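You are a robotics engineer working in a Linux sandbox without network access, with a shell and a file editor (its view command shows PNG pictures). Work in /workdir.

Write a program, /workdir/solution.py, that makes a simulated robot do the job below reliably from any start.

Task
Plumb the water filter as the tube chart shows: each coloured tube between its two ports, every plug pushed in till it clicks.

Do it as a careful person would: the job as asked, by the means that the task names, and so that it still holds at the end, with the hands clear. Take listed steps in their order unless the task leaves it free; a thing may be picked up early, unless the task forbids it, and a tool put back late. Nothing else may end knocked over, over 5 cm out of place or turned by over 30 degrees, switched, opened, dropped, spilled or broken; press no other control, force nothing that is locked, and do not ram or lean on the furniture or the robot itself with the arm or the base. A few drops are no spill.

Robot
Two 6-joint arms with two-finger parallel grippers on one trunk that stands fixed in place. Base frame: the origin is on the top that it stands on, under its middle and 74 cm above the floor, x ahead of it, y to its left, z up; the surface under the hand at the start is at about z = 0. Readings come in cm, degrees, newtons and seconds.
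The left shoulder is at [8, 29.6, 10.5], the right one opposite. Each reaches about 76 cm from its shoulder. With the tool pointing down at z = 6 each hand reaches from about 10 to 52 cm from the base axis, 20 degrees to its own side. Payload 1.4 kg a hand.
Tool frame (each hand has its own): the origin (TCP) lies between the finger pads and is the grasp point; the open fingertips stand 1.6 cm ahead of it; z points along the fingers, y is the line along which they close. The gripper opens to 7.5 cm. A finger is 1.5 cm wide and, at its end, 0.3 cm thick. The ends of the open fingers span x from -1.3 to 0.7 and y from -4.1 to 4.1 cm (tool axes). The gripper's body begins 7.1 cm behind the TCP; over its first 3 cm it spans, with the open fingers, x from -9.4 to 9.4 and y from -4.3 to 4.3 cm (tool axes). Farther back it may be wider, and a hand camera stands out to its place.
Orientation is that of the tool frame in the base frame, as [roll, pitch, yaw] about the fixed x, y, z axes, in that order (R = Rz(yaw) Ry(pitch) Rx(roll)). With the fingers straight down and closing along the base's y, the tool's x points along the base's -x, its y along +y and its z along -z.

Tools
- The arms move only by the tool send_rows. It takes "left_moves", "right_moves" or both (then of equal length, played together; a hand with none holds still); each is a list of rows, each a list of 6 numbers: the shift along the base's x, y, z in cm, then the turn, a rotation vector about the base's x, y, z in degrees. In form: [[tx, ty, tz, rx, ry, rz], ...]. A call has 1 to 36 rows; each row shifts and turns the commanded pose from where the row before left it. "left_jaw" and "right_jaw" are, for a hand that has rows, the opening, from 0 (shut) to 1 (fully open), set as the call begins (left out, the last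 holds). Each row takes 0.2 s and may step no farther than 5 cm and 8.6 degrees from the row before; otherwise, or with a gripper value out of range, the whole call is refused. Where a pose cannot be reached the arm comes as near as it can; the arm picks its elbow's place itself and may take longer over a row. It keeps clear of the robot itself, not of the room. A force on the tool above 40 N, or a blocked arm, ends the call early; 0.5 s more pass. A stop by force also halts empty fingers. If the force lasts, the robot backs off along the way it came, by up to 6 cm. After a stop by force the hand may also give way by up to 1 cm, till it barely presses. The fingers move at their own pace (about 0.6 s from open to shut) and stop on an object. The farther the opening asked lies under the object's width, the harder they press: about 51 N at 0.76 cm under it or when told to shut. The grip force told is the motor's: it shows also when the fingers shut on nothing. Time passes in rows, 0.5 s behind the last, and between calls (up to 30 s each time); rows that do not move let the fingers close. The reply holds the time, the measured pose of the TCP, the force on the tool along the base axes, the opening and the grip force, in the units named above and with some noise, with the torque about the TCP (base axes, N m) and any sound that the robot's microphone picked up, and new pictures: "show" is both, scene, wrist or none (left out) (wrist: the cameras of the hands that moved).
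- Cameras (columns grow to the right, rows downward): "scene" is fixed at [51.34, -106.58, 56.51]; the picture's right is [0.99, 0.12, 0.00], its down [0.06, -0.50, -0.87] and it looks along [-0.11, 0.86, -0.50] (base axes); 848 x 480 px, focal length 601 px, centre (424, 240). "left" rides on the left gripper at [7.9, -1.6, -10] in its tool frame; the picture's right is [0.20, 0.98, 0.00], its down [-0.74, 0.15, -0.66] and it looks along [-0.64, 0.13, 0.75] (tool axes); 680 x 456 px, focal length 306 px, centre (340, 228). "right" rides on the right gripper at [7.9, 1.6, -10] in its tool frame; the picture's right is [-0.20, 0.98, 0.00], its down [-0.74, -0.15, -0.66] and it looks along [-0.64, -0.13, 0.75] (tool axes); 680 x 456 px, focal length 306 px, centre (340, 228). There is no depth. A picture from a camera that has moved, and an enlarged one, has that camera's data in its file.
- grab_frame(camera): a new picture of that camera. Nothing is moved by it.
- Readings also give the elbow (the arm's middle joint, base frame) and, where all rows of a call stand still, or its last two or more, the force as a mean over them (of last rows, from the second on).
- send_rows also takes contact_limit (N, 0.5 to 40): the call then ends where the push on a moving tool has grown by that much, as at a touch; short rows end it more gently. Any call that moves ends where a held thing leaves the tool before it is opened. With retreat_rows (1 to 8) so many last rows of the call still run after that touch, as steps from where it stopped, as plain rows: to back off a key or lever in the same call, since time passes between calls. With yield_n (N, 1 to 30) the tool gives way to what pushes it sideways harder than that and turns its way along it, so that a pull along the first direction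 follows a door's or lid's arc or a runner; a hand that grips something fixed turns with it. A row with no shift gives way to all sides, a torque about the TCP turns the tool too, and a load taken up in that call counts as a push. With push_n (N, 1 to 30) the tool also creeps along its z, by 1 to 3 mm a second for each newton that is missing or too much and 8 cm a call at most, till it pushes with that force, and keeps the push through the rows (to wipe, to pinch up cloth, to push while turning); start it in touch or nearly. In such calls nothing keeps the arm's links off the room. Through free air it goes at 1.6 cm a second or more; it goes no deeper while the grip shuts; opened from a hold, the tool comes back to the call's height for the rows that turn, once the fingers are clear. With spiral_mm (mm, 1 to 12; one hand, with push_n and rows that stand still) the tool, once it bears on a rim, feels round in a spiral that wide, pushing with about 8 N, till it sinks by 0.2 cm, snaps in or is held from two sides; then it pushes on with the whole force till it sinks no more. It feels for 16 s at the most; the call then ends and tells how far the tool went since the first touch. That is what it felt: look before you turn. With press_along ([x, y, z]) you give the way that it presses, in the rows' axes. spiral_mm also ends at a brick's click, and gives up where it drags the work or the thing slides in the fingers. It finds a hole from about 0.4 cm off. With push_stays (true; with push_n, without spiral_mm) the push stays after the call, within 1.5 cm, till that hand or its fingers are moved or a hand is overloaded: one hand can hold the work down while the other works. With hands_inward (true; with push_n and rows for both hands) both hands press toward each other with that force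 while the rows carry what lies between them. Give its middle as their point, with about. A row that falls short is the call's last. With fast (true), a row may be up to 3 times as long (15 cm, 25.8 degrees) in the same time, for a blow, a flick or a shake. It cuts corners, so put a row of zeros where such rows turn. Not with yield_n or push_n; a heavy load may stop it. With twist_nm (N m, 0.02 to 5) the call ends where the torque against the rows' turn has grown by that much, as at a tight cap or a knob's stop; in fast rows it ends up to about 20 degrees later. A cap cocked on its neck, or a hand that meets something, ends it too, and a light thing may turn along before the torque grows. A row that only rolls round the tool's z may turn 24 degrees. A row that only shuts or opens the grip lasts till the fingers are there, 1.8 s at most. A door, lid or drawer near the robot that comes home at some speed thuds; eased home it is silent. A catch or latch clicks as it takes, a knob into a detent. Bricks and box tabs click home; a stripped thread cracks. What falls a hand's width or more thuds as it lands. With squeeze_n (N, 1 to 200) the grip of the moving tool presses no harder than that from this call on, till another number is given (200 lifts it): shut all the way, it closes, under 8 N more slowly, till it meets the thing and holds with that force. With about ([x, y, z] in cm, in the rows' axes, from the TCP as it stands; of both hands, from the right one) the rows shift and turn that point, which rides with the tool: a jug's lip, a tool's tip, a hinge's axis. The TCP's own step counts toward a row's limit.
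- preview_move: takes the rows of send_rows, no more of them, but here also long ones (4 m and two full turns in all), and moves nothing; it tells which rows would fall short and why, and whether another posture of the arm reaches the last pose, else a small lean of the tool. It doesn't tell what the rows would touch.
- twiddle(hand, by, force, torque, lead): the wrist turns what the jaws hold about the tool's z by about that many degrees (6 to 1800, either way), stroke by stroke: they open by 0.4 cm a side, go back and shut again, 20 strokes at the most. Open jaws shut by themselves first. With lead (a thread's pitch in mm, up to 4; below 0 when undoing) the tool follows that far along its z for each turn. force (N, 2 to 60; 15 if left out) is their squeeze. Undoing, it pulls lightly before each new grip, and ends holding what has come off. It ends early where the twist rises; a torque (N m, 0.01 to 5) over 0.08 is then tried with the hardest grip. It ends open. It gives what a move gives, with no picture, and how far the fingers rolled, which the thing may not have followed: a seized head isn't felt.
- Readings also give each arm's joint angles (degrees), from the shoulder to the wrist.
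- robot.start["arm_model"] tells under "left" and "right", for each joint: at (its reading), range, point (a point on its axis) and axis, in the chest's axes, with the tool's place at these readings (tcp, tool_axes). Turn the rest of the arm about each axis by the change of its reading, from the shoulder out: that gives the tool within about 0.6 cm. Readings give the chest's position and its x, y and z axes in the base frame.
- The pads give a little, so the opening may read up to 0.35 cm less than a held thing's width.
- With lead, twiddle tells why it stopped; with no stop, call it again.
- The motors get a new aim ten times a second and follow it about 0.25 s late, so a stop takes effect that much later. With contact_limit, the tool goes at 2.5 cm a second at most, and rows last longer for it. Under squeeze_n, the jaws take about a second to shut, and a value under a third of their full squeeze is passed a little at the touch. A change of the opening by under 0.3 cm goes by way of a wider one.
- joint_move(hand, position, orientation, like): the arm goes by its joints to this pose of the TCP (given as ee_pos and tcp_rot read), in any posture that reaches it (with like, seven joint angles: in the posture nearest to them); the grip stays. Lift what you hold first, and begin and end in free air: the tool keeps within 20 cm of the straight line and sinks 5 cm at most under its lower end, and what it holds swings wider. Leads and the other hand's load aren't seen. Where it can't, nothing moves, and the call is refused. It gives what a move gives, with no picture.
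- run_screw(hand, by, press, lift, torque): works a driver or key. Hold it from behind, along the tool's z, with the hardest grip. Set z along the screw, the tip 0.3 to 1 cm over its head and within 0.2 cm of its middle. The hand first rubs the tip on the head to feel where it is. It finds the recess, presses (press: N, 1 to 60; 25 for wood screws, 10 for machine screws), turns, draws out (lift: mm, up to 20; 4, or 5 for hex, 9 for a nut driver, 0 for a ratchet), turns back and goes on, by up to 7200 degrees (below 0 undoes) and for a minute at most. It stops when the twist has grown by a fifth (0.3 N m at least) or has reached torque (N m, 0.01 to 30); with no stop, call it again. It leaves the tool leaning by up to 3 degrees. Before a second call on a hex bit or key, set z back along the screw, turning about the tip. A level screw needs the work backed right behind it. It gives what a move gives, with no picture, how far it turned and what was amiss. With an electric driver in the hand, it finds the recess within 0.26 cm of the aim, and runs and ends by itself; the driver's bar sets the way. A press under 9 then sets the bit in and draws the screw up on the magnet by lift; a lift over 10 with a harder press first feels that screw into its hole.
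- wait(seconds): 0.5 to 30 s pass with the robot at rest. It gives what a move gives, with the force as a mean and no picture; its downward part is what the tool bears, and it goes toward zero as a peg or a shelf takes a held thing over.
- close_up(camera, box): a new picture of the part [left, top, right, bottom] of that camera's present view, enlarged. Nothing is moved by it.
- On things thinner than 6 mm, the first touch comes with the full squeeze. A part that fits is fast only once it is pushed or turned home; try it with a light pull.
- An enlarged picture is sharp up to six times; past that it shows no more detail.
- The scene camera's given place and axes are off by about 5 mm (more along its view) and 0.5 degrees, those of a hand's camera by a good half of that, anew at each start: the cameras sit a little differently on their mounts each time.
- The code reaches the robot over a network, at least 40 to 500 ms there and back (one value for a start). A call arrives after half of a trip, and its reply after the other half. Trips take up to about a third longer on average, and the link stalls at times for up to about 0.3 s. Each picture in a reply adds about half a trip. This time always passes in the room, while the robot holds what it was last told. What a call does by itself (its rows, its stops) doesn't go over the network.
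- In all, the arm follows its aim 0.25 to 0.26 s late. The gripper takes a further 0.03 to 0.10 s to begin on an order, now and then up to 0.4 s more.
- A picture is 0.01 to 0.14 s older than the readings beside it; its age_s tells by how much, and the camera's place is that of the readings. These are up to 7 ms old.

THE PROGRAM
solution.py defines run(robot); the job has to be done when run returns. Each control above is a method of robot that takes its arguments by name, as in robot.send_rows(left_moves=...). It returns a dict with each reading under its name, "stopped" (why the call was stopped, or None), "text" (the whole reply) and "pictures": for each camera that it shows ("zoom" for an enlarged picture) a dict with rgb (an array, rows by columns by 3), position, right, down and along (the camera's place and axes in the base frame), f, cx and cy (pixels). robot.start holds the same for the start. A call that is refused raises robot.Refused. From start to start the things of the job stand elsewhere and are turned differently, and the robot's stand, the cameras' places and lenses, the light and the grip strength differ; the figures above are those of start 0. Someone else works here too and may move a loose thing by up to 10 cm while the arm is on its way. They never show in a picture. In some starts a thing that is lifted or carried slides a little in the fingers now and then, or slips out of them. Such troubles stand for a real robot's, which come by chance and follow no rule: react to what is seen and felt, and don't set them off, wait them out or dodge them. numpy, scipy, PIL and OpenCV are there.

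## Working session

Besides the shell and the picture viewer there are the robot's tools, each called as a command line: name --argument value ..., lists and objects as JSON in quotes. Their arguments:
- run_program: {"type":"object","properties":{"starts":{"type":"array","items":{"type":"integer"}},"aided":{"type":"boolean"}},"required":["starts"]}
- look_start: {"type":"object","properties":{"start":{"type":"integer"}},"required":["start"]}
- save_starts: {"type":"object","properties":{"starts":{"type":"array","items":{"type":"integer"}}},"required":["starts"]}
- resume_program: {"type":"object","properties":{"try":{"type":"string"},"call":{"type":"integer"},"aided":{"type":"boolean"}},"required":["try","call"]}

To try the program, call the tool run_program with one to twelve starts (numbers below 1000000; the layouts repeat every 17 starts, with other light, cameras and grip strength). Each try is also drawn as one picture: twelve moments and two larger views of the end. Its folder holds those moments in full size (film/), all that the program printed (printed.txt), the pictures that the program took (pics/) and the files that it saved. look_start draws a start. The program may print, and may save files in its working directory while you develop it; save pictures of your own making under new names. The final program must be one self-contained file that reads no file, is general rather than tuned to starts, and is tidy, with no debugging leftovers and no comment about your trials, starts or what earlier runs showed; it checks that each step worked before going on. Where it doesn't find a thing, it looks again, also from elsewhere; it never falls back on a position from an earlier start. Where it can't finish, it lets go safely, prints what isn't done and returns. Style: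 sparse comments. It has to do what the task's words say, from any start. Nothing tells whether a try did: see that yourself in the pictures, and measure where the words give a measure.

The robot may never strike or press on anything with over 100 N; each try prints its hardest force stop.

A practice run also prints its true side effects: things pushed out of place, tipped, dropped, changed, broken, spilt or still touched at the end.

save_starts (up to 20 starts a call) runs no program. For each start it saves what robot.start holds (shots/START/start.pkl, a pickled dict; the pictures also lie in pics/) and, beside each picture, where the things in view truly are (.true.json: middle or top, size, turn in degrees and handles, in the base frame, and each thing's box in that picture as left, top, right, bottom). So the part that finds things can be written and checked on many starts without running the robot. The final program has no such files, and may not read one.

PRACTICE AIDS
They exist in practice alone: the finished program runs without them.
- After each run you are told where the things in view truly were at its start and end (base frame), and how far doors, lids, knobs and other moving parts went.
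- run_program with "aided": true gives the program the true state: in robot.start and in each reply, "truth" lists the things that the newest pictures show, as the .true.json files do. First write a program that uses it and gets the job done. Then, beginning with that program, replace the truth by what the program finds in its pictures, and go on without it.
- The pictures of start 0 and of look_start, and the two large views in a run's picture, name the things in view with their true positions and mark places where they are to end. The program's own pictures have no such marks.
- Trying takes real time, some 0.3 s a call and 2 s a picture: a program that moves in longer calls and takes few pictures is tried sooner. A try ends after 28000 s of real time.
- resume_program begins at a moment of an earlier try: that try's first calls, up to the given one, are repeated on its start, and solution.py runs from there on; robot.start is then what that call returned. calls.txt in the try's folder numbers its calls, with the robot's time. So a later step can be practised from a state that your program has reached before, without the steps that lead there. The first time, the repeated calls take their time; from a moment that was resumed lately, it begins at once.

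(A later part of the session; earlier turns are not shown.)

```bash
cd /workdir; cat parts/p3_room.py parts/p4_arm.py
```

```text
def finger_spheres(gap):
    """Spheres (x, y, z, radius, margin) that fill the two fingers, in the tool's axes."""
    spots = [(0.15, 1.25, 0.35), (0.35, 0.4, 0.4), (-0.8, 0.45, 0.4), (0.25, -0.7, 0.5), (-1.3, -0.7, 0.5)]
    spots += [(x, -2.0, 0.7) for x in (0.05, -1.1, -2.1)] + [(x, -3.7, 1.0) for x in (-0.2, -1.8, -3.4)]
    spots += [(x, -5.8, 1.3) for x in (-0.5, -2.5, -4.4, -6.2, -8.0)]
    return np.array([(x, side * (gap / 2 + r - 0.1), z, r, 0.4 * r - 0.14) for x, z, r in spots for side in (-1, 1)])


HAND = np.array([(x, y, -8.4, 1.6, 0.4) for x in (-0.6, -3.1, -5.5, -7.9) for y in (-3, -1, 1, 3)]
                + [(-8.8, y, -7.7, 0.7, 0.4) for y in np.linspace(-3.8, 3.8, 7)]
                + [(-8.6, y, -5.3, 0.7, 0.4) for y in np.linspace(-3, 3, 6)]
                + [(-4.4, 0, z, 3.2, 0.5) for z in (-11, -13.8, -16.6)]
                + [(x, 0.8, -12, 0.7, 0.2) for x in (0.5, 2, 3.5, 5, 6.5)] + [(8.6, 1.6, -11, 1.7, 0.2)])
MARKS = np.array([(0, 0, 1), (8.6, 1.6, -11), (-9, 0, -6)])  # the fingertips, the camera and the heel


def body_spheres(hand, q, tool, gap):
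    """Centres, radii and margins of spheres that fill the hand and the arm."""
    (shoulder, elbow, root, wrist, centre, outward), _ = links(hand, q)
    fixed = np.concatenate([finger_spheres(gap), HAND])
    arm = [centre - 6.4 * outward, centre - 3.2 * outward, (wrist + centre) / 2 - 4 * outward, elbow, root]
    arm += [wrist + k * (root - wrist) for k in (0, 0.2, 0.4, 0.6, 0.8)]
    arm += [elbow + k * (shoulder - elbow) for k in (0.2, 0.4)]
    return (np.concatenate([apply(tool, fixed[:, :3]), np.stack(arm, -2)], -2),
            np.r_[fixed[:, 3], [3.3] * len(arm)], np.r_[fixed[:, 4], [0.8] * len(arm)])


def own_room(q, centres, radii):
    """How far the right hand keeps from its own upper arm and foot."""
    shoulder, elbow = links('right', q)[0][:2]
    hand, upper = centres[:, :-9], (elbow - shoulder)[:, None]
    t = np.clip(((hand - shoulder[:, None]) * upper).sum(-1) / UPPER ** 2, 0, 1)
    return (np.minimum(norm(hand - shoulder[:, None] - t[..., None] * upper) - 3.5,
                       np.maximum(norm(hand[..., :2] - SHOULDER['right'][:2]) - 5.5, hand[..., 2] - 14)) - radii[:-9]).min(1)


def rod_distance(points, parts):
    """Each point's distance from the nearest rod."""
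    points, parts = np.asarray(points, np.float32), np.asarray(parts, np.float32)
    a, d = parts[:, :3], parts[:, 3:6] - parts[:, :3]
    length = np.maximum((d * d).sum(1), 1e-6)
    along = points @ d.T - (a * d).sum(1)
    t = np.clip(along / length, 0, 1)
    square = (points * points).sum(1)[:, None] - 2 * points @ a.T + (a * a).sum(1) + t * (t * length - 2 * along)
    return (np.sqrt(np.maximum(square, 0)) - parts[:, 6]).min(1)


def cylinder_distance(radial, axial):
    return np.hypot(np.maximum(radial, 0), np.maximum(axial, 0)) + np.minimum(np.maximum(radial, axial), 0)


def rods(line, radius):
    """A polyline as rows of (start, end, radius)."""
    line = np.asarray(line, float)
    return np.c_[line[:-1], line[1:], np.broadcast_to(radius, len(line) - 1)]


class Room:
    """What the right arm has to keep clear of."""

    def __init__(self, cal, parked):
        self.cal, self.chart = cal, None
        centres, radii, _ = body_spheres('left', parked, forward('left', parked), 0)
        keep = radii > 1.5
        self.robot = np.concatenate([
            np.c_[centres, centres, radii + 1][keep][12:], rods([(0, 0, 0), (0, 0, 4)], 9),
            rods([(0, 0, 8), (-18, 0, 70)], 6.5), rods([(6, 30, 0), (6, 30, 22)], 6),
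            *[rods([(x, y - 8.5, -1), (x, y + 8.5, -1)], 2.6) for x in (4, 7.5) for y in (-30, 30)]])
        self.tubes, self.plugged, self.table = {}, set(), None
        self.mishaps = []  # poses of the tool at which something went wrong

    def across(self, bearing):
        """Directions that are given from the filter's x."""
        return heading(bearing + azimuth(self.cal.board[:3, 0]))

    def filter_rods(self):
        board = self.cal.board
        parts = [rods(apply(board, [(x, y, 0), (x, y, PORT_TOP - 1.1)]), 1.15) for x, y in PORTS.values()]
        parts += [rods(apply(board, [(-4.9, y, CARTRIDGE_HEIGHT), (4.9, y, CARTRIDGE_HEIGHT)]), 2.4) for y in CARTRIDGES]
        parts += [rods(apply(board, PORT_XYZ[k] + [[0, 0, 0], [0, 0, 2.2]]), 0.85) for k in self.plugged]
        return np.concatenate(parts)

    def span_table(self):
        """Takes the table to reach at least as far as the things that stand and lie on it."""
        corners = [apply(self.cal.board, np.stack(grid([-12.5, 12.5], [-20.5, 20.5], [0]), 1)),
                   apply(self.chart, np.stack(grid([0, 10], [-CHART_HALF, CHART_HALF], [0]), 1)),
                   [(2, -40, 0), (2, 40, 0), (-4, 0, 0)], *[v[:, :3] for v in self.tubes.values()]]
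        self.table = ConvexHull(np.concatenate(corners)[:, :2]).equations

    def overhang(self, points):
        return (points[..., :2] @ self.table[:, :2].T + self.table[:, 2]).max(-1)

    def firm_distance(self, points, table=True):
        """How far each point is from the nearest firm thing."""
        flat = points.reshape(-1, 3)
        local = apply(inverse(self.cal.board), flat)
        x, y, z = local.T
        ports = np.hypot(x[:, None] - PORT_XYZ[:, 0], y[:, None] - PORT_XYZ[:, 1])
        crest = np.hypot(abs(y[:, None] - CARTRIDGES).min(1), z - CARTRIDGE_HEIGHT)
        out = np.min([rod_distance(flat, self.robot), (abs(local) - BOARD_HALF).max(1), z + 99 * (not table),
                      cylinder_distance(crest - CARTRIDGE_RADIUS, abs(x) - CARTRIDGE_HALF),
                      cylinder_distance(ports.min(1) - PORT_RADIUS, z - PORT_TOP),
                      cylinder_distance(ports[:, list(self.plugged)].min(1, initial=99) - PLUG_RADIUS, z - PORT_TOP - 3)], 0)
        if self.chart is not None:
            x, y, z = apply(inverse(self.chart), flat).T
            lean = np.radians(CHART_LEAN)
            face = z * np.sin(lean) - x * np.cos(lean)
            top = z - CHART_HEIGHT * np.cos(lean)
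            out = np.minimum(out, np.maximum(np.maximum(face, top), abs(y) - CHART_HALF) - 0.5)
            out = np.minimum(out, 14 - x)
        return out.reshape(points.shape[:-1])

    def tube_distance(self, points, ignore=()):
        parts = [v for name, v in self.tubes.items() if name not in ignore]
        if not parts:
            return np.full(points.shape[:-1], 99.0)
        return rod_distance(points.reshape(-1, 3), np.concatenate(parts)).reshape(points.shape[:-1])

    def distance(self, points, ignore=()):
        """How far each point is from all that stands or lies on the table."""
        return np.minimum(self.firm_distance(points, False), self.tube_distance(points, ignore))

    def clearances(self, q, gap, ignore=(), load=None):
        """The least room, beyond the margins, to firm things and to tubes in each of the postures q."""
        q = np.atleast_2d(q)
        out = np.full((len(q), 2), -9.0)
        valid = np.isfinite(q).all(1)
        for part in np.array_split(np.flatnonzero(valid), 1 + valid.sum() // 20) if valid.any() else ():
            tool = self.cal.tool(q[part])
            centres, radii, margins = body_spheres('right', q[part], tool, gap)
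            out[part, 0] = np.minimum((self.firm_distance(centres) - radii - margins).min(1), own_room(q[part], centres, radii))
            out[part, 1] = (self.tube_distance(centres, ignore) - radii - margins).min(1)
            if load is not None:
                out[part, 1] = np.minimum(out[part, 1], self.distance(load(tool), ignore).min(1) - 1)
        return out

    def clearance(self, q, gap, ignore=(), load=None):
        return self.clearances(q, gap, ignore, load).min(1)

    def waypoints(self, ends, count):
        """Postures over the two ends of a way, and others scattered between and above them."""
        up, back = grid([5., 11, 18], [0., 7])
        tools = self.cal.tool(ends)[:, None]
        raised = self.cal.reading(shifted(tools, up[:, None] * UP - back[:, None] * tools[..., :3, 2] * [1, 1, 0]))
        rng = np.random.default_rng(count)
        mix = np.clip(rng.choice([0, 0.5, 1], (count, 1)) + rng.normal(0, 0.25, (count, 6)), 0, 1)
        scatter = rng.normal([0, -14, -8, 0, 0, 0], [12, 15, 15, 15, 15, 15], (count, 6)) * rng.uniform(0.6, 0.8 + count / 200, (count, 1))
        nodes = np.clip(np.r_[raised.reshape(-1, 6), ends[0] + mix * (ends[1] - ends[0]) + scatter], Q_LOW + 5, Q_HIGH - 5)
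        return nodes[np.isfinite(nodes).all(1)]

    def route(self, start, goal, gap, load=None):
        """Postures from start to goal, joined by free straight lines in the joints; or None."""
        ends = np.array([start, goal])
        least, places = self.clearance(ends, gap, (), load) - 0.3, apply(self.cal.tool(ends), MARKS)

        def free(q):
            away = norm(apply(self.cal.tool(q), MARKS)[:, None] - places).max(2)
            return self.clearance(q, gap, (), load) >= np.minimum(margin, (least + 0.1 * margin * np.maximum(away - 3, 0)).min(1))

        def joined(a, b):
            q = joint_line(a, b, 2.5)
            return all(free(q[k::4]).all() for k in (2, 0, 1, 3) if k < len(q))

        for margin, count in ((2.0, 140), (1.6, 300), (0.8, 360)):
            if joined(start, goal):
                return ends
            nodes = self.waypoints(ends, count)
            way = shortest_way(np.r_[ends, nodes[free(nodes)]], joined)
            if way is not None:
                return way
        return None


def shortest_way(nodes, joined):
    """From the first posture to the second by way of the others; only the steps that are wanted get tested."""
    cost, tried = norm((nodes[:, None] - nodes) * [1.3, 1.5, 1.5, 1, 1, 1]) + 12, set()
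    for _ in range(400):
        length, before = dijkstra(cost, indices=1, return_predecessors=True)
        if np.isinf(length[0]):
            break
        way = [0]
        while way[-1] != 1:
            way.append(before[way[-1]])
        for a, b in zip(way, way[1:]):
            if (a, b) not in tried and not joined(nodes[a], nodes[b]):
                cost[a, b] = cost[b, a] = 0
                break
            tried.add((a, b))
        else:
            return nodes[way]
    return None


def joint_line(a, b, step):
    return np.linspace(a, b, 2 + int(abs(b - a).max() / step))


class Setback(Exception):
    """A step didn't work out."""


class Arm:
    """Moves the right arm by true poses and takes its pictures."""

    def __init__(self, robot):
        self.robot, self.state = robot, robot.start
        self.cal = Calibration('right', inverse(reading_pose(self.state, 'right'))
                               @ camera_pose(self.state['pictures']['right']))
        self.room = Room(self.cal, PARKED)
        self.clicks, self.aim = 0, None

    def posture(self, hand='right'):
        return joints(hand, reading_pose(self.state, hand))

    @property
    def tool(self):
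        return self.cal.tool(self.posture())

    @property
    def gap(self):
        return self.state['right_grip_width']

    @property
    def force(self):
        return self.state.get('right_mean force', self.state['right_wrist_force'])

    def send(self, poses, hand='right', start=None, rest=2, gap=None, **options):
        """Goes through these poses, given as they would be read; tells whether it was stopped."""
        poses = [reading_pose(self.state, hand) if start is None else start, *poses]
        rows = []
        for a, b in zip(poses, poses[1:]):
            step = np.r_[b[:3, 3] - a[:3, 3], turn_vector(b[:3, :3] @ a[:3, :3].T)]
            parts = 1 + int(max(norm(step[:3]) / 4.9, norm(step[3:]) / 8.5))
            rows += [(step / parts).tolist()] * parts
        rows += [[0.0] * 6] * rest
        if gap is not None:
            options[hand + '_jaw'] = gap / JAW
        for k in range(0, len(rows), 36):
            self.state = self.robot.send_rows(**{hand + '_moves': rows[k:k + 36]}, **options)
            self.clicks += any(line.startswith('heard') and 'snap' in line for line in self.state['text'].splitlines())
            if self.state['stopped']:
                return True
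        return False

    def follow(self, postures, hand='right', **options):
        poses = []
        for a, b in zip(postures, postures[1:]):
            T = forward(hand, np.linspace(a, b, 21))
            length = 20 * max(norm(np.diff(T[:, :3, 3], axis=0)).max() / 4.6,
                              norm(turn_vector(T[1:, :3, :3] @ np.swapaxes(T[:-1, :3, :3], 1, 2))).max() / 8.0)
            n = int(length) + 4
            speed = np.minimum(np.minimum(np.arange(1, n + 1), np.arange(n, 0, -1)), 3)
            poses.append(forward(hand, a + (np.cumsum(speed) / speed.sum())[:, None] * (b - a)))
        return self.send(np.concatenate(poses), hand, **options)

    def travel(self, goal, gap=None, load=None):
        """Goes to a posture on a free way."""
        width = self.gap if gap is None else max(gap, self.gap)
        way = self.room.route(self.posture(), goal, width, load)
        if way is None:
            raise Setback('no free way')
        if self.follow(way, gap=gap):
            raise Setback('the arm was stopped on its way')

    def slide(self, *goals, step=1.5, **options):
        """Goes straight through true poses."""
        lines = [pose_line(a, b, step)[1:] for a, b in zip((self.tool, *goals), goals)]
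        q = self.cal.reading(np.concatenate(lines))
        if joint_room(q).min() < -4:
            raise Setback('a pose is out of reach')
        if self.send(forward('right', q), **options):
            raise Setback('the hand was stopped')

    def settle(self, goal, point=(0, 0, 0), tries=4):
        """Works off what the soft joints leave over at a point of the tool."""
        for _ in range(tries):
            if norm((apply(self.tool, point) - apply(goal, point)) * [1, 1, 0.5]) < 0.1 or self.force[2] > 6:
                break
            self.slide(goal)

    def press(self, point, *stages):
        """Goes through stages (pose, downward push, rows), bearing with a point of the tool on a firm thing.

        The force comes from the joints' springs. Each call goes on from the aim of the one before;
        a first stage of no rows sets that aim.
        """
        aims = [self.aim]
        for T, force, rows in stages:
            aim = sprung(self.cal.reading(T), point, np.array([0, 0, force, 0, 0, 0]))
            aims = aims + list(np.linspace(aims[-1], aim, rows + 1)[1:]) if rows else [aim]
        self.aim, aims = aims[-1], forward('right', np.array(aims))
        if self.send(aims[1:], start=aims[0]):
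            raise Setback('the hand was stopped at a port')
        if 'out of reach' in self.state['text']:
            self.aim = sprung(self.posture(), np.zeros(3), np.r_[self.force, 100 * np.array(self.state['right_torque'])])

    def sink(self):
        """Lowers the hand straight down as far as it has room."""
        poses = shifted(self.tool, -np.arange(1, self.tool[2, 3])[:, None] * UP)
        q = self.cal.reading(poses)
        free = np.cumprod((self.room.clearance(q, self.gap) > 0.3) & (joint_room(q) > 0)).sum()
        if free:
            self.send(forward('right', q[1:free:2]), contact_limit=8)

    def back_off(self):
        """Takes a short step to where the hand has room."""
        here = self.tool
        steps = np.array([back * here[:3, k] + up * UP for k in (0, 2) for back in (0, -3, -6) for up in (0, 3, 6)]
                         + [back * unit(here[:3, 2] * [1, 1, 0]) + up * UP for back in (-4, -8) for up in (1, 4)])
        q = self.cal.reading(shifted(here, np.linspace(0.25, 1, 4)[:, None] * steps[:, None]))
        room = self.room.clearance(q.reshape(-1, 6), self.gap).reshape(-1, 4)
        rating = np.minimum(room[:, -1], 2) + np.minimum(room, 0).mean(1) - 0.05 * norm(steps)
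        best = np.where(joint_room(q).min(1) > -2, rating, -99).argmax()
        if best:
            self.send(forward('right', q[best]))

    def grip(self, gap, **options):
        self.send([], rest=3, gap=gap, **options)
        return self.gap

    def view(self, picture):
        q = joints('right', camera_pose(picture) @ inverse(self.cal.given_mount))
        view = View(picture, self.cal.tool(q) @ self.cal.mount, q, self.gap)
        hide_fingers(view, self.cal.tool(q))
        return view

    def look(self):
        return self.view(self.robot.grab_frame(camera='right')['pictures']['right'])

    def close_up(self, point, half):
        """An enlarged picture of what lies within `half` of a point."""
        lens = self.robot.start['pictures']['right']
        view = View(lens, self.tool @ self.cal.mount)
        rows = np.clip(half * view.f / norm(point - view.camera[:3, 3]), view.size[1] / 12, view.size[1] / 2)
        reach = rows * view.size / view.size[1]
        middle = np.clip(view.project(point), reach, view.size - reach)
        box = [int(round(k)) for k in np.r_[middle - reach, middle + reach]]
        return self.view(self.robot.close_up(camera='right', box=box)['pictures']['zoom'])


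def pose_line(a, b, step):
    shift, twist = b[:3, 3] - a[:3, 3], turn_vector(b[:3, :3] @ a[:3, :3].T)
    t = np.linspace(0, 1, 2 + int(max(norm(shift), norm(twist) / 3) / step))[:, None]
    return pose(turn(t * twist) @ a[:3, :3], a[:3, 3] + t * shift)


def hide_fingers(view, tool):
    half = view.gap / 2
    edge = [(0.55, 1.6, 0.25), (-0.3, 1.6, 0.25), (-1.3, 0.5, 0.45), (0.75, 0, 0.55)]
    root = [(0.75, -1.5, 1.1), (-2.3, -1.5, 1.1)]
    base = [(0.75, -5, 2.7), (0.75, -6.2, 2.8), (-9.2, -4.8, 2.7), (-9.2, -6.2, 2.8)]
    for side in (-1, 1):
        for outline in (edge + root, root + base):
            view.hide(apply(tool, [(x, side * (half + t * k), z) for x, z, t in outline for k in (0, 1)]), view.f / 200)
    wide = max(4.5, half + 2.9)
    view.hide(apply(tool, np.stack(grid([0.9, -9.2], [-wide, wide], [-6.0, -9.5]), 1)), view.f / 100)
```

```bash
cd /workdir; cat > dev/resume.json <<'E'
{"36":{"try":"027_start36","call":227,"exec":"x_land.py"},"50":{"try":"027_start50","call":212,"exec":"x_stand.py"},"35":{"try":"027_start35","call":301,"exec":"x_stand.py"}}
E
ls runs/027_start36/state* runs/027_start50/state* runs/027_start35/state*; sed -n 1,75p parts/p1_geometry.py
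```

```text
runs/027_start35/state_106.pkl
runs/027_start35/state_119.pkl
runs/027_start35/state_132.pkl
runs/027_start35/state_154.pkl
runs/027_start35/state_16.pkl
runs/027_start35/state_187.pkl
runs/027_start35/state_201.pkl
runs/027_start35/state_233.pkl
runs/027_start35/state_257.pkl
runs/027_start35/state_271.pkl
runs/027_start35/state_29.pkl
runs/027_start35/state_301.pkl
runs/027_start35/state_316.pkl
runs/027_start35/state_374.pkl
runs/027_start35/state_391.pkl
runs/027_start35/state_432.pkl
runs/027_start35/state_452.pkl
runs/027_start35/state_474.pkl
runs/027_start35/state_487.pkl
runs/027_start35/state_499.pkl
runs/027_start35/state_504.pkl
runs/027_start35/state_51.pkl
runs/027_start35/state_521.pkl
runs/027_start35/state_535.pkl
runs/027_start35/state_548.pkl
runs/027_start35/state_580.pkl
runs/027_start35/state_605.pkl
runs/027_start35/state_68.pkl
runs/027_start35/state_706.pkl
runs/027_start35/state_715.pkl
runs/027_start35/state_728.pkl
runs/027_start35/state_736.pkl
runs/027_start35/state_90.pkl
runs/027_start36/state_104.pkl
runs/027_start36/state_130.pkl
runs/027_start36/state_150.pkl
runs/027_start36/state_16.pkl
runs/027_start36/state_164.pkl
runs/027_start36/state_189.pkl
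runs/027_start36/state_213.pkl
runs/027_start36/state_227.pkl
runs/027_start36/state_248.pkl
runs/027_start36/state_263.pkl
runs/027_start36/state_286.pkl
runs/027_start36/state_30.pkl
runs/027_start36/state_301.pkl
runs/027_start36/state_325.pkl
runs/027_start36/state_352.pkl
runs/027_start36/state_362.pkl
runs/027_start36/state_376.pkl
runs/027_start36/state_396.pkl
runs/027_start36/state_53.pkl
runs/027_start36/state_76.pkl
runs/027_start36/state_90.pkl
runs/027_start50/state_105.pkl
runs/027_start50/state_125.pkl
runs/027_start50/state_146.pkl
runs/027_start50/state_159.pkl
runs/027_start50/state_16.pkl
runs/027_start50/state_176.pkl
runs/027_start50/state_197.pkl
runs/027_start50/state_212.pkl
runs/027_start50/state_228.pkl
runs/027_start50/state_238.pkl
runs/027_start50/state_252.pkl
runs/027_start50/state_274.pkl
runs/027_start50/state_292.pkl
runs/027_start50/state_30.pkl
runs/027_start50/state_306.pkl
runs/027_start50/state_324.pkl
runs/027_start50/state_343.pkl
runs/027_start50/state_359.pkl
runs/027_start50/state_379.pkl
runs/027_start50/state_395.pkl
runs/027_start50/state_502.pkl
runs/027_start50/state_52.pkl
runs/027_start50/state_525.pkl
runs/027_start50/state_539.pkl
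runs/027_start50/state_553.pkl
runs/027_start50/state_570.pkl
runs/027_start50/state_629.pkl
runs/027_start50/state_672.pkl
runs/027_start50/state_688.pkl
runs/027_start50/state_709.pkl
runs/027_start50/state_733.pkl
runs/027_start50/state_748.pkl
runs/027_start50/state_76.pkl
runs/027_start50/state_760.pkl
runs/027_start50/state_773.pkl
runs/027_start50/state_786.pkl
runs/027_start50/state_90.pkl
"""Plumbs the water filter as its tube chart shows.

The right arm calibrates itself on the filter's ports. For each tube it then picks one plug
at a slant (turning the tube on the table first if need be), pushes it into its port, and
takes the other plug, which hangs beside it, to the second port. Units: cm, degrees, newtons.
"""
import copy

import cv2
import numpy as np
from scipy import ndimage
from scipy.optimize import least_squares
from scipy.sparse.csgraph import dijkstra
from scipy.spatial import ConvexHull
from scipy.spatial.transform import Rotation

UP = np.array([0., 0., 1.])

# The arms
SHOULDER = {'left': np.array([6., 30., 10.5]), 'right': np.array([6., -30., 10.5])}
UPPER, FORE, FORE_ANGLE = 26.4, np.hypot(24.5, 6.0), np.degrees(np.arctan2(6.0, 24.5))
WRIST, TOOL_X, TOOL_Z = 7.4, 4.4, 16.63
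Q_LOW = np.array([-140., -70, 24, -88, 2, -118])
Q_HIGH = np.array([140., 118, 175, 88, 178, 118])
STIFFNESS = np.array([80., 80, 80, 10, 10, 10])  # N m per radian
JAW = 7.5
PARKED = np.array([-5., -22, 88, 85, 90, 0])

# The filter, in its own frame: origin under its middle, x away from the labels' reader
PORT_TOP = 6.1
PORTS = {
    'FEED': (-5.02, 17.73), 'SEDIMENT OUT': (-8.5, 11.16), 'CARBON OUT': (-8.5, 4.16),
    'PUMP OUT': (-8.5, -2.84), 'WASTE': (-8.5, -8.93), 'PURE': (-8.5, -12.73),
    'TAP': (-3.5, -17.43), 'DRAIN': (8.5, -17.43), 'MEMBRANE IN': (8.5, -10.83),
    'PUMP IN': (8.5, -2.84), 'CARBON IN': (8.5, 4.16), 'SEDIMENT IN': (8.5, 11.16)}
PORT_NAMES = list(PORTS)
PORT_XYZ = np.array([(*PORTS[name], PORT_TOP) for name in PORT_NAMES])
BOARD_HALF = np.array([12.5, 20.5, 0.5])
CARTRIDGES = np.array([11.16, 4.16, -2.84, -10.83])
CARTRIDGE_HEIGHT, CARTRIDGE_RADIUS, CARTRIDGE_HALF, PORT_RADIUS = 3.3, 2.5, 6.5, 1.05

# A plug is given by the middle of its body and its axis toward the stem
PLUG_RADIUS, PLUG_FRONT, PLUG_TIP, PLUG_REAR = 0.75, 1.15, 2.65, -1.95
TUBE_RADIUS, U_WIDTH = 0.32, 5.2
BESIDE, ON_CREST, LOW, HANGING = 4.3, 8.5, 7.5, 5.0  # where the free plug of a half plugged tube rests: aside, and heights

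# The chart, in its own frame: origin under the middle of its lower edge
CHART_HALF, CHART_HEIGHT, CHART_LEAN = 21.2, 30.2, 29.0


def unit(v):
    v = np.asarray(v, float)
    return v / np.maximum(np.linalg.norm(v, axis=-1, keepdims=True), 1e-12)


def norm(v):
    return np.linalg.norm(v, axis=-1)


def heading(degrees):
    a = np.radians(degrees)
    return np.stack([np.cos(a), np.sin(a), np.zeros_like(a)], -1)


def azimuth(v):
    return np.degrees(np.arctan2(v[..., 1], v[..., 0]))


def angle(a, b):
    return np.degrees(np.arccos(np.clip((unit(a) * unit(b)).sum(-1), -1, 1)))


def wrap(degrees):
    return (degrees + 180) % 360 - 180
```

resume_program --try "027_start36" --call 227 --aided true

```text
start 36: the program ran to its end; ended at 677 s after 73 calls; force stops 0; side effects: none; picture: runs/028_start36/film.png
truly, at the start (base frame, cm): red tube middle [38.3, -61.5, 0.4]; red tube plug middle [33.8, -53.3, 0.8], turned 16.0 degrees; red tube plug middle [38.9, -52.2, 0.8], turned -172.0 degrees; orange tube middle [46.1, 9.3, 0.4]; orange tube plug middle [44.4, -0.7, 0.8], turned 175.0 degrees; orange tube plug middle [49.5, -0.2, 0.8], turned 16.0 degrees; yellow tube middle [18.7, -61.7, 0.4]; yellow tube plug middle [15.3, -52.2, 0.8], turned 10.0 degrees; yellow tube plug middle [20.4, -51.7, 0.8], turned -179.0 degrees; green tube middle [21.2, 10.5, 0.4]; green tube plug middle [17.5, 0.9, 0.8], turned 168.0 degrees; green tube plug middle [22.7, 0.4, 0.8], turned 0.0 degrees; blue tube middle [34.9, 6.3, 0.5]; blue tube plug middle [32.6, -0.7, 0.8], turned 178.0 degrees; blue tube plug middle [37.8, -0.4, 0.8], turned 6.0 degrees; black tube middle [53.3, -59.7, 0.4]
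truly, at the end (base frame, cm): red tube middle [39.7, -16.0, 14.9]; red tube plug middle [43.1, -16.0, 6.9], turned 86.0 degrees; orange tube middle [34.3, -18.9, 15.7]; orange tube plug middle [26.2, -14.9, 6.9], turned -95.0 degrees; orange tube plug middle [42.6, -22.9, 6.9], turned -108.0 degrees; yellow tube middle [29.0, -18.3, 15.2]; yellow tube plug middle [27.3, -13.5, 5.5], turned 100.0 degrees; yellow tube plug middle [25.7, -21.8, 6.9], turned 87.0 degrees; green tube middle [39.1, -34.6, 15.4]; green tube plug middle [38.9, -34.4, 4.6], turned -135.0 degrees; green tube plug middle [41.7, -37.9, 6.9], turned -135.0 degrees; blue tube middle [34.9, 6.3, 0.5]; blue tube plug middle [32.6, -0.7, 0.8], turned 178.0 degrees; blue tube plug middle [37.8, -0.4, 0.8], turned 6.0 degrees; black tube middle [53.3, -59.7, 0.4]; black tube plug middle [51.9, -49.5, 0.8], turned -2.0 degrees
Not done: the green tube is not plugged into PUMP OUT and MEMBRANE IN
Not done: the black tube is not plugged into WASTE and DRAIN
Not done: the blue tube is not plugged into PURE and TAP
time 677 calls 300 cpu 10 real 885 mem 137
```

resume_program --try "027_start50" --call 212 --aided true

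```text
start 50: the program ran to its end; ended at 593 s after 27 calls; force stops 0; side effects: none; picture: runs/029_start50/film.png
truly, at the start (base frame, cm): red tube middle [34.3, -63.3, 0.4]; red tube plug middle [35.6, -54.0, 0.8], turned -20.0 degrees; red tube plug middle [40.3, -56.2, 0.8], turned 152.0 degrees; orange tube middle [46.9, 10.8, 0.4]; orange tube plug middle [51.4, 1.8, 0.8], turned 22.0 degrees; yellow tube middle [21.7, -65.0, 0.4]; yellow tube plug middle [17.2, -55.9, 0.8], turned 16.0 degrees; yellow tube plug middle [22.3, -54.9, 0.8], turned -173.0 degrees; green tube middle [27.0, 13.0, 0.4]; green tube plug middle [23.5, 3.4, 0.8], turned 169.0 degrees; green tube plug middle [28.6, 3.0, 0.8], turned 1.0 degrees; blue tube middle [40.7, 7.2, 0.5]; blue tube plug middle [37.1, 0.8, 0.8], turned 168.0 degrees; black tube middle [50.4, -66.2, 0.4]; black tube plug middle [45.7, -57.1, 0.8], turned 17.0 degrees; black tube plug middle [50.8, -55.9, 0.8], turned -172.0 degrees
truly, at the end (base frame, cm): red tube middle [35.5, -13.8, 15.3]; red tube plug middle [42.4, -16.6, 6.9], turned 104.0 degrees; orange tube middle [29.2, -19.1, 15.2]; orange tube plug middle [27.6, -20.7, 5.0], turned -101.0 degrees; yellow tube middle [35.0, -27.6, 15.7]; yellow tube plug middle [43.6, -30.6, 6.9], turned 67.0 degrees; yellow tube plug middle [26.2, -25.1, 6.9], turned 77.0 degrees; green tube middle [27.2, 13.1, 0.4]; green tube plug middle [23.5, 3.4, 0.8], turned -5.0 degrees; green tube plug middle [30.1, 3.0, 0.8], turned 171.0 degrees; blue tube middle [40.7, 7.2, 0.5]; black tube middle [50.4, -66.2, 0.4]; black tube plug middle [45.7, -57.1, 0.8], turned 17.0 degrees; black tube plug middle [50.8, -55.9, 0.8], turned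 -172.0 degrees; water filter unit middle [34.9, -28.4, 3.0], turned -85.0 degrees; tube chart middle [64.5, -24.9, 13.3], turned -95.0 degrees
Not done: the green tube is not plugged into PUMP OUT and MEMBRANE IN
Not done: the black tube is not plugged into WASTE and DRAIN
Not done: the blue tube is not plugged into PURE and TAP
time 593 calls 239 cpu 7 real 692 mem 162
```

resume_program --try "027_start35" --call 301 --aided true

```text
start 35: the program ran to its end; ended at 852 s after 26 calls; force stops 0; side effects: none; picture: runs/030_start35/film.png
truly, at the start (base frame, cm): red tube middle [36.5, -65.4, 0.4]; red tube plug middle [36.1, -56.1, 0.8], turned -10.0 degrees; red tube plug middle [41.2, -57.4, 0.8], turned 162.0 degrees; orange tube middle [49.8, 8.9, 0.4]; orange tube plug middle [53.9, -0.3, 0.8], turned 20.0 degrees; yellow tube middle [14.9, -55.6, 0.4]; yellow tube plug middle [12.7, -45.7, 0.8], turned 2.0 degrees; yellow tube plug middle [17.9, -46.0, 0.8], turned 173.0 degrees; blue tube middle [37.5, 10.2, 0.5]; blue tube plug middle [33.7, 4.0, 0.8], turned 166.0 degrees; blue tube plug middle [38.8, 3.0, 0.8], turned -6.0 degrees; black tube middle [47.5, -66.6, 0.4]; black tube plug middle [47.6, -56.3, 0.8], turned -11.0 degrees; black tube plug middle [52.6, -57.7, 0.8], turned 160.0 degrees; water filter unit middle [37.0, -27.5, 3.0], turned -99.0 degrees
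truly, at the end (base frame, cm): red tube plug middle [47.0, -18.0, 6.9], turned 80.0 degrees; orange tube middle [38.3, -19.9, 15.7]; orange tube plug middle [30.4, -15.3, 6.9], turned -102.0 degrees; orange tube plug middle [45.9, -24.9, 6.9], turned -108.0 degrees; yellow tube middle [32.4, -23.1, 15.4]; yellow tube plug middle [30.2, -24.1, 5.5], turned 78.0 degrees; yellow tube plug middle [29.2, -22.2, 6.9], turned 80.0 degrees; green tube middle [40.4, -38.4, 15.6]; green tube plug middle [39.2, -41.5, 5.6], turned -124.0 degrees; green tube plug middle [43.6, -39.7, 6.9], turned -128.0 degrees; blue tube middle [37.5, 10.2, 0.5]; black tube middle [47.5, -66.6, 0.4]; black tube plug middle [47.6, -56.3, 0.8], turned -11.0 degrees; black tube plug middle [52.6, -57.7, 0.8], turned 160.0 degrees; water filter unit middle [37.0, -27.5, 3.0], turned -99.0 degrees; tube chart middle [65.0, -27.8, 13.3], turned -89.0 degrees
Not done: the green tube is not plugged into PUMP OUT
Not done: the black tube is not plugged into WASTE and DRAIN
Not done: the blue tube is not plugged into PURE and TAP
time 851 calls 327 cpu 14 real 1179 mem 161
```

```bash
cd /workdir; rm dev/resume.json; grep -h '@@' runs/028_start36/log.txt | cut -c1-170; echo; grep -h '@@' runs/029_start50/log.txt | cut -c1-250;  echo; grep -h '@@' runs/030_start35/log.txt | cut -c1-250
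```

```text
 237  570  @@ arrived t 570.10 fwd -0.2 side -4.6 dz -2.5 [ 35.2 -38.    9.2] [11, 2]
 238  570  @@ arrived t 570.10 fwd 0.1 side -4.5 dz -2.5 [ 35.4 -37.9   9.2] [12, 2]
 239  570  @@ arrived t 570.10 fwd 0.1 side -4.5 dz -2.5 [ 35.5 -37.9   9.2] [12, 2]
 240  570  @@ arrived t 570.10 fwd 0.2 side -4.5 dz -2.4 [ 35.5 -37.8   9.3] [12, 2]
 241  570  @@ arrived t 570.10 fwd 0.3 side -4.5 dz -2.4 [ 35.6 -37.8   9.3] [12, 2]
 242  570  @@ arrived t 570.10 fwd 0.3 side -4.5 dz -2.4 [ 35.6 -37.8   9.3] [12, 2]
 246  574  @@ forward t 574.10 fwd -0.4 side -4.2 dz -2.3 [ 38.2 -35.2   9.3] [12, 1]
 247  574  @@ forward t 574.10 fwd -0.3 side -4.2 dz -2.3 [ 38.3 -35.1   9.3] [12, 1]
 248  574  @@ forward t 574.10 fwd -0.1 side -4.2 dz -2.3 [ 38.4 -35.    9.3] [11, 1]
 249  574  @@ forward t 574.10 fwd 0.0 side -4.2 dz -2.3 [ 38.5 -34.9   9.3] [11, 1]
 250  574  @@ forward t 574.10 fwd 0.0 side -4.2 dz -2.3 [ 38.5 -34.9   9.3] [11, 1]
 251  574  @@ forward t 574.10 fwd 0.1 side -4.3 dz -2.3 [ 38.5 -34.8   9.3] [12, 1]
 252  574  @@ forward t 574.10 fwd 0.2 side -4.2 dz -2.3 [ 38.6 -34.8   9.3] [11, 1]
 253  574  @@ forward t 574.10 fwd 0.2 side -4.2 dz -2.3 [ 38.6 -34.8   9.3] [11, 1]
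 254  574  @@ forward t 574.10 fwd 0.2 side -4.2 dz -2.3 [ 38.6 -34.8   9.3] [11, 1]
 255  574  @@ forward t 574.10 fwd 0.2 side -4.2 dz -2.3 [ 38.6 -34.8   9.3] [11, 1]
 255  574  @@ shift [-0.99 -2.54 -0.  ] extra 0.0 crest at [ 38.73 -36.89   0.  ]
 258  582  @@ above t 581.50 fwd 0.6 side -4.4 dz -2.4 [ 37.7 -36.6   9.4] [11, 1]
 260  584  @@ landed t 583.70 fwd 0.4 side -4.4 dz -1.1 [ 37.8 -36.9   8.2] [9, 1]
 262  586  @@ moved t 586.10 fwd -1.4 side -3.4 dz -0.6 [ 38.  -36.5   8.2] [15, 1]
 264  593  @@ later t 592.80 fwd -1.3 side -3.3 dz -0.6 [ 38.  -36.5   8.2] [15, 0]
 266  595  @@ raised t 594.70 fwd 0.2 side -4.2 dz -2.3 [ 38.5 -34.6   9.3] [11, 1]
 266  595  @@ shift [-1.02 -3.04 -0.  ] extra 0.5 crest at [ 38.73 -36.89   0.  ]
 269  600  @@ above t 600.50 fwd 0.8 side -4.4 dz -2.2 [ 37.7 -37.    9.7] [11, 1]
 271  603  @@ landed t 602.70 fwd 0.6 side -4.3 dz -0.9 [ 37.8 -37.3   8.3] [9, 1]
 273  605  @@ moved t 605.30 fwd -1.6 side -3.2 dz -0.5 [ 38.  -36.9   8.3] [16, 0]
 275  612  @@ later t 612.10 fwd -1.7 side -3.2 dz -0.5 [ 38.  -36.9   8.3] [16, 0]
 277  614  @@ raised t 613.90 fwd 0.1 side -4.0 dz -2.2 [ 38.4 -34.8   9.4] [11, 0]
 277  614  @@ shift [-0.97 -2.04 -0.  ] extra -0.5 crest at [ 38.73 -36.89   0.  ]
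 280  619  @@ above t 619.30 fwd 0.8 side -4.4 dz -2.2 [ 37.8 -36.    9.7] [11, 1]
 282  622  @@ landed t 621.50 fwd 1.1 side -5.0 dz -2.0 [ 37.7 -35.5   7.2] [8, 1]
 284  624  @@ moved t 623.70 fwd 0.1 side -4.4 dz -2.3 [ 38.3 -34.8   6.4] [10, 0]
 286  630  @@ later t 630.50 fwd 0.3 side -4.1 dz -2.2 [ 38.5 -34.8   6.5] [11, 0]
 291  637  @@ in t 636.60 fwd 0.4 side -4.4 dz -2.4 [ 38.8 -34.6   5.2] [11, 1]
 295  642  @@ home t 642.10 fwd 0.7 side -4.5 dz -2.3 [ 38.9 -34.4   4.6] [11, 1]
 298  646  @@ out t 646.10 fwd 0.7 side -4.5 dz -2.3 [ 38.9 -34.4   4.6] [11, 1]
 300  677  @@ 30s t 676.90 fwd 0.7 side -4.5 dz -2.3 [ 38.9 -34.4   4.6] [11, 1]


 311  831   @@ place [  4.5  -10.83   8.3 ]
 312  831   @@ gripped true [ 4.94 -7.67  4.5 ] tilt 10 yaw -128.0 | model (array([ 4.84, -7.44,  4.45]), array([ 0.15, -0.12, -0.98])) tool y [ 0.86 -0.47  0.19]
 315  835   @@ lifted true [ 4.82 -7.58  9.6 ] tilt 10 yaw -126.0 | model (array([ 4.62, -7.32,  9.47]), array([ 0.14, -0.12, -0.98])) tool y [ 0.87 -0.47  0.18]
 318  838   @@ over true [  4.59 -11.07  10.2 ] tilt 8 yaw -104.0 | model (array([  4.53, -10.93,  10.1 ]), array([ 0.15, -0.14, -0.98])) tool y [ 0.86 -0.47  0.2 ]
 323  845   @@ down true [  4.77 -10.94   8.3 ] tilt 8 yaw -108.0 | model (array([  4.74, -10.79,   8.16]), array([ 0.16, -0.11, -0.98])) tool y [ 0.86 -0.47  0.2 ]
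 325  848   @@ open true [  4.47 -13.42   5.6 ] tilt 21 yaw -123.0 | model (array([  4.71, -10.79,   8.08]), array([ 0.16, -0.11, -0.98])) tool y [ 0.86 -0.47  0.19]
 327  851   @@ out true [  4.45 -13.32   5.6 ] tilt 22 yaw -124.0 | model None tool y [ 0.86 -0.47  0.19]
```

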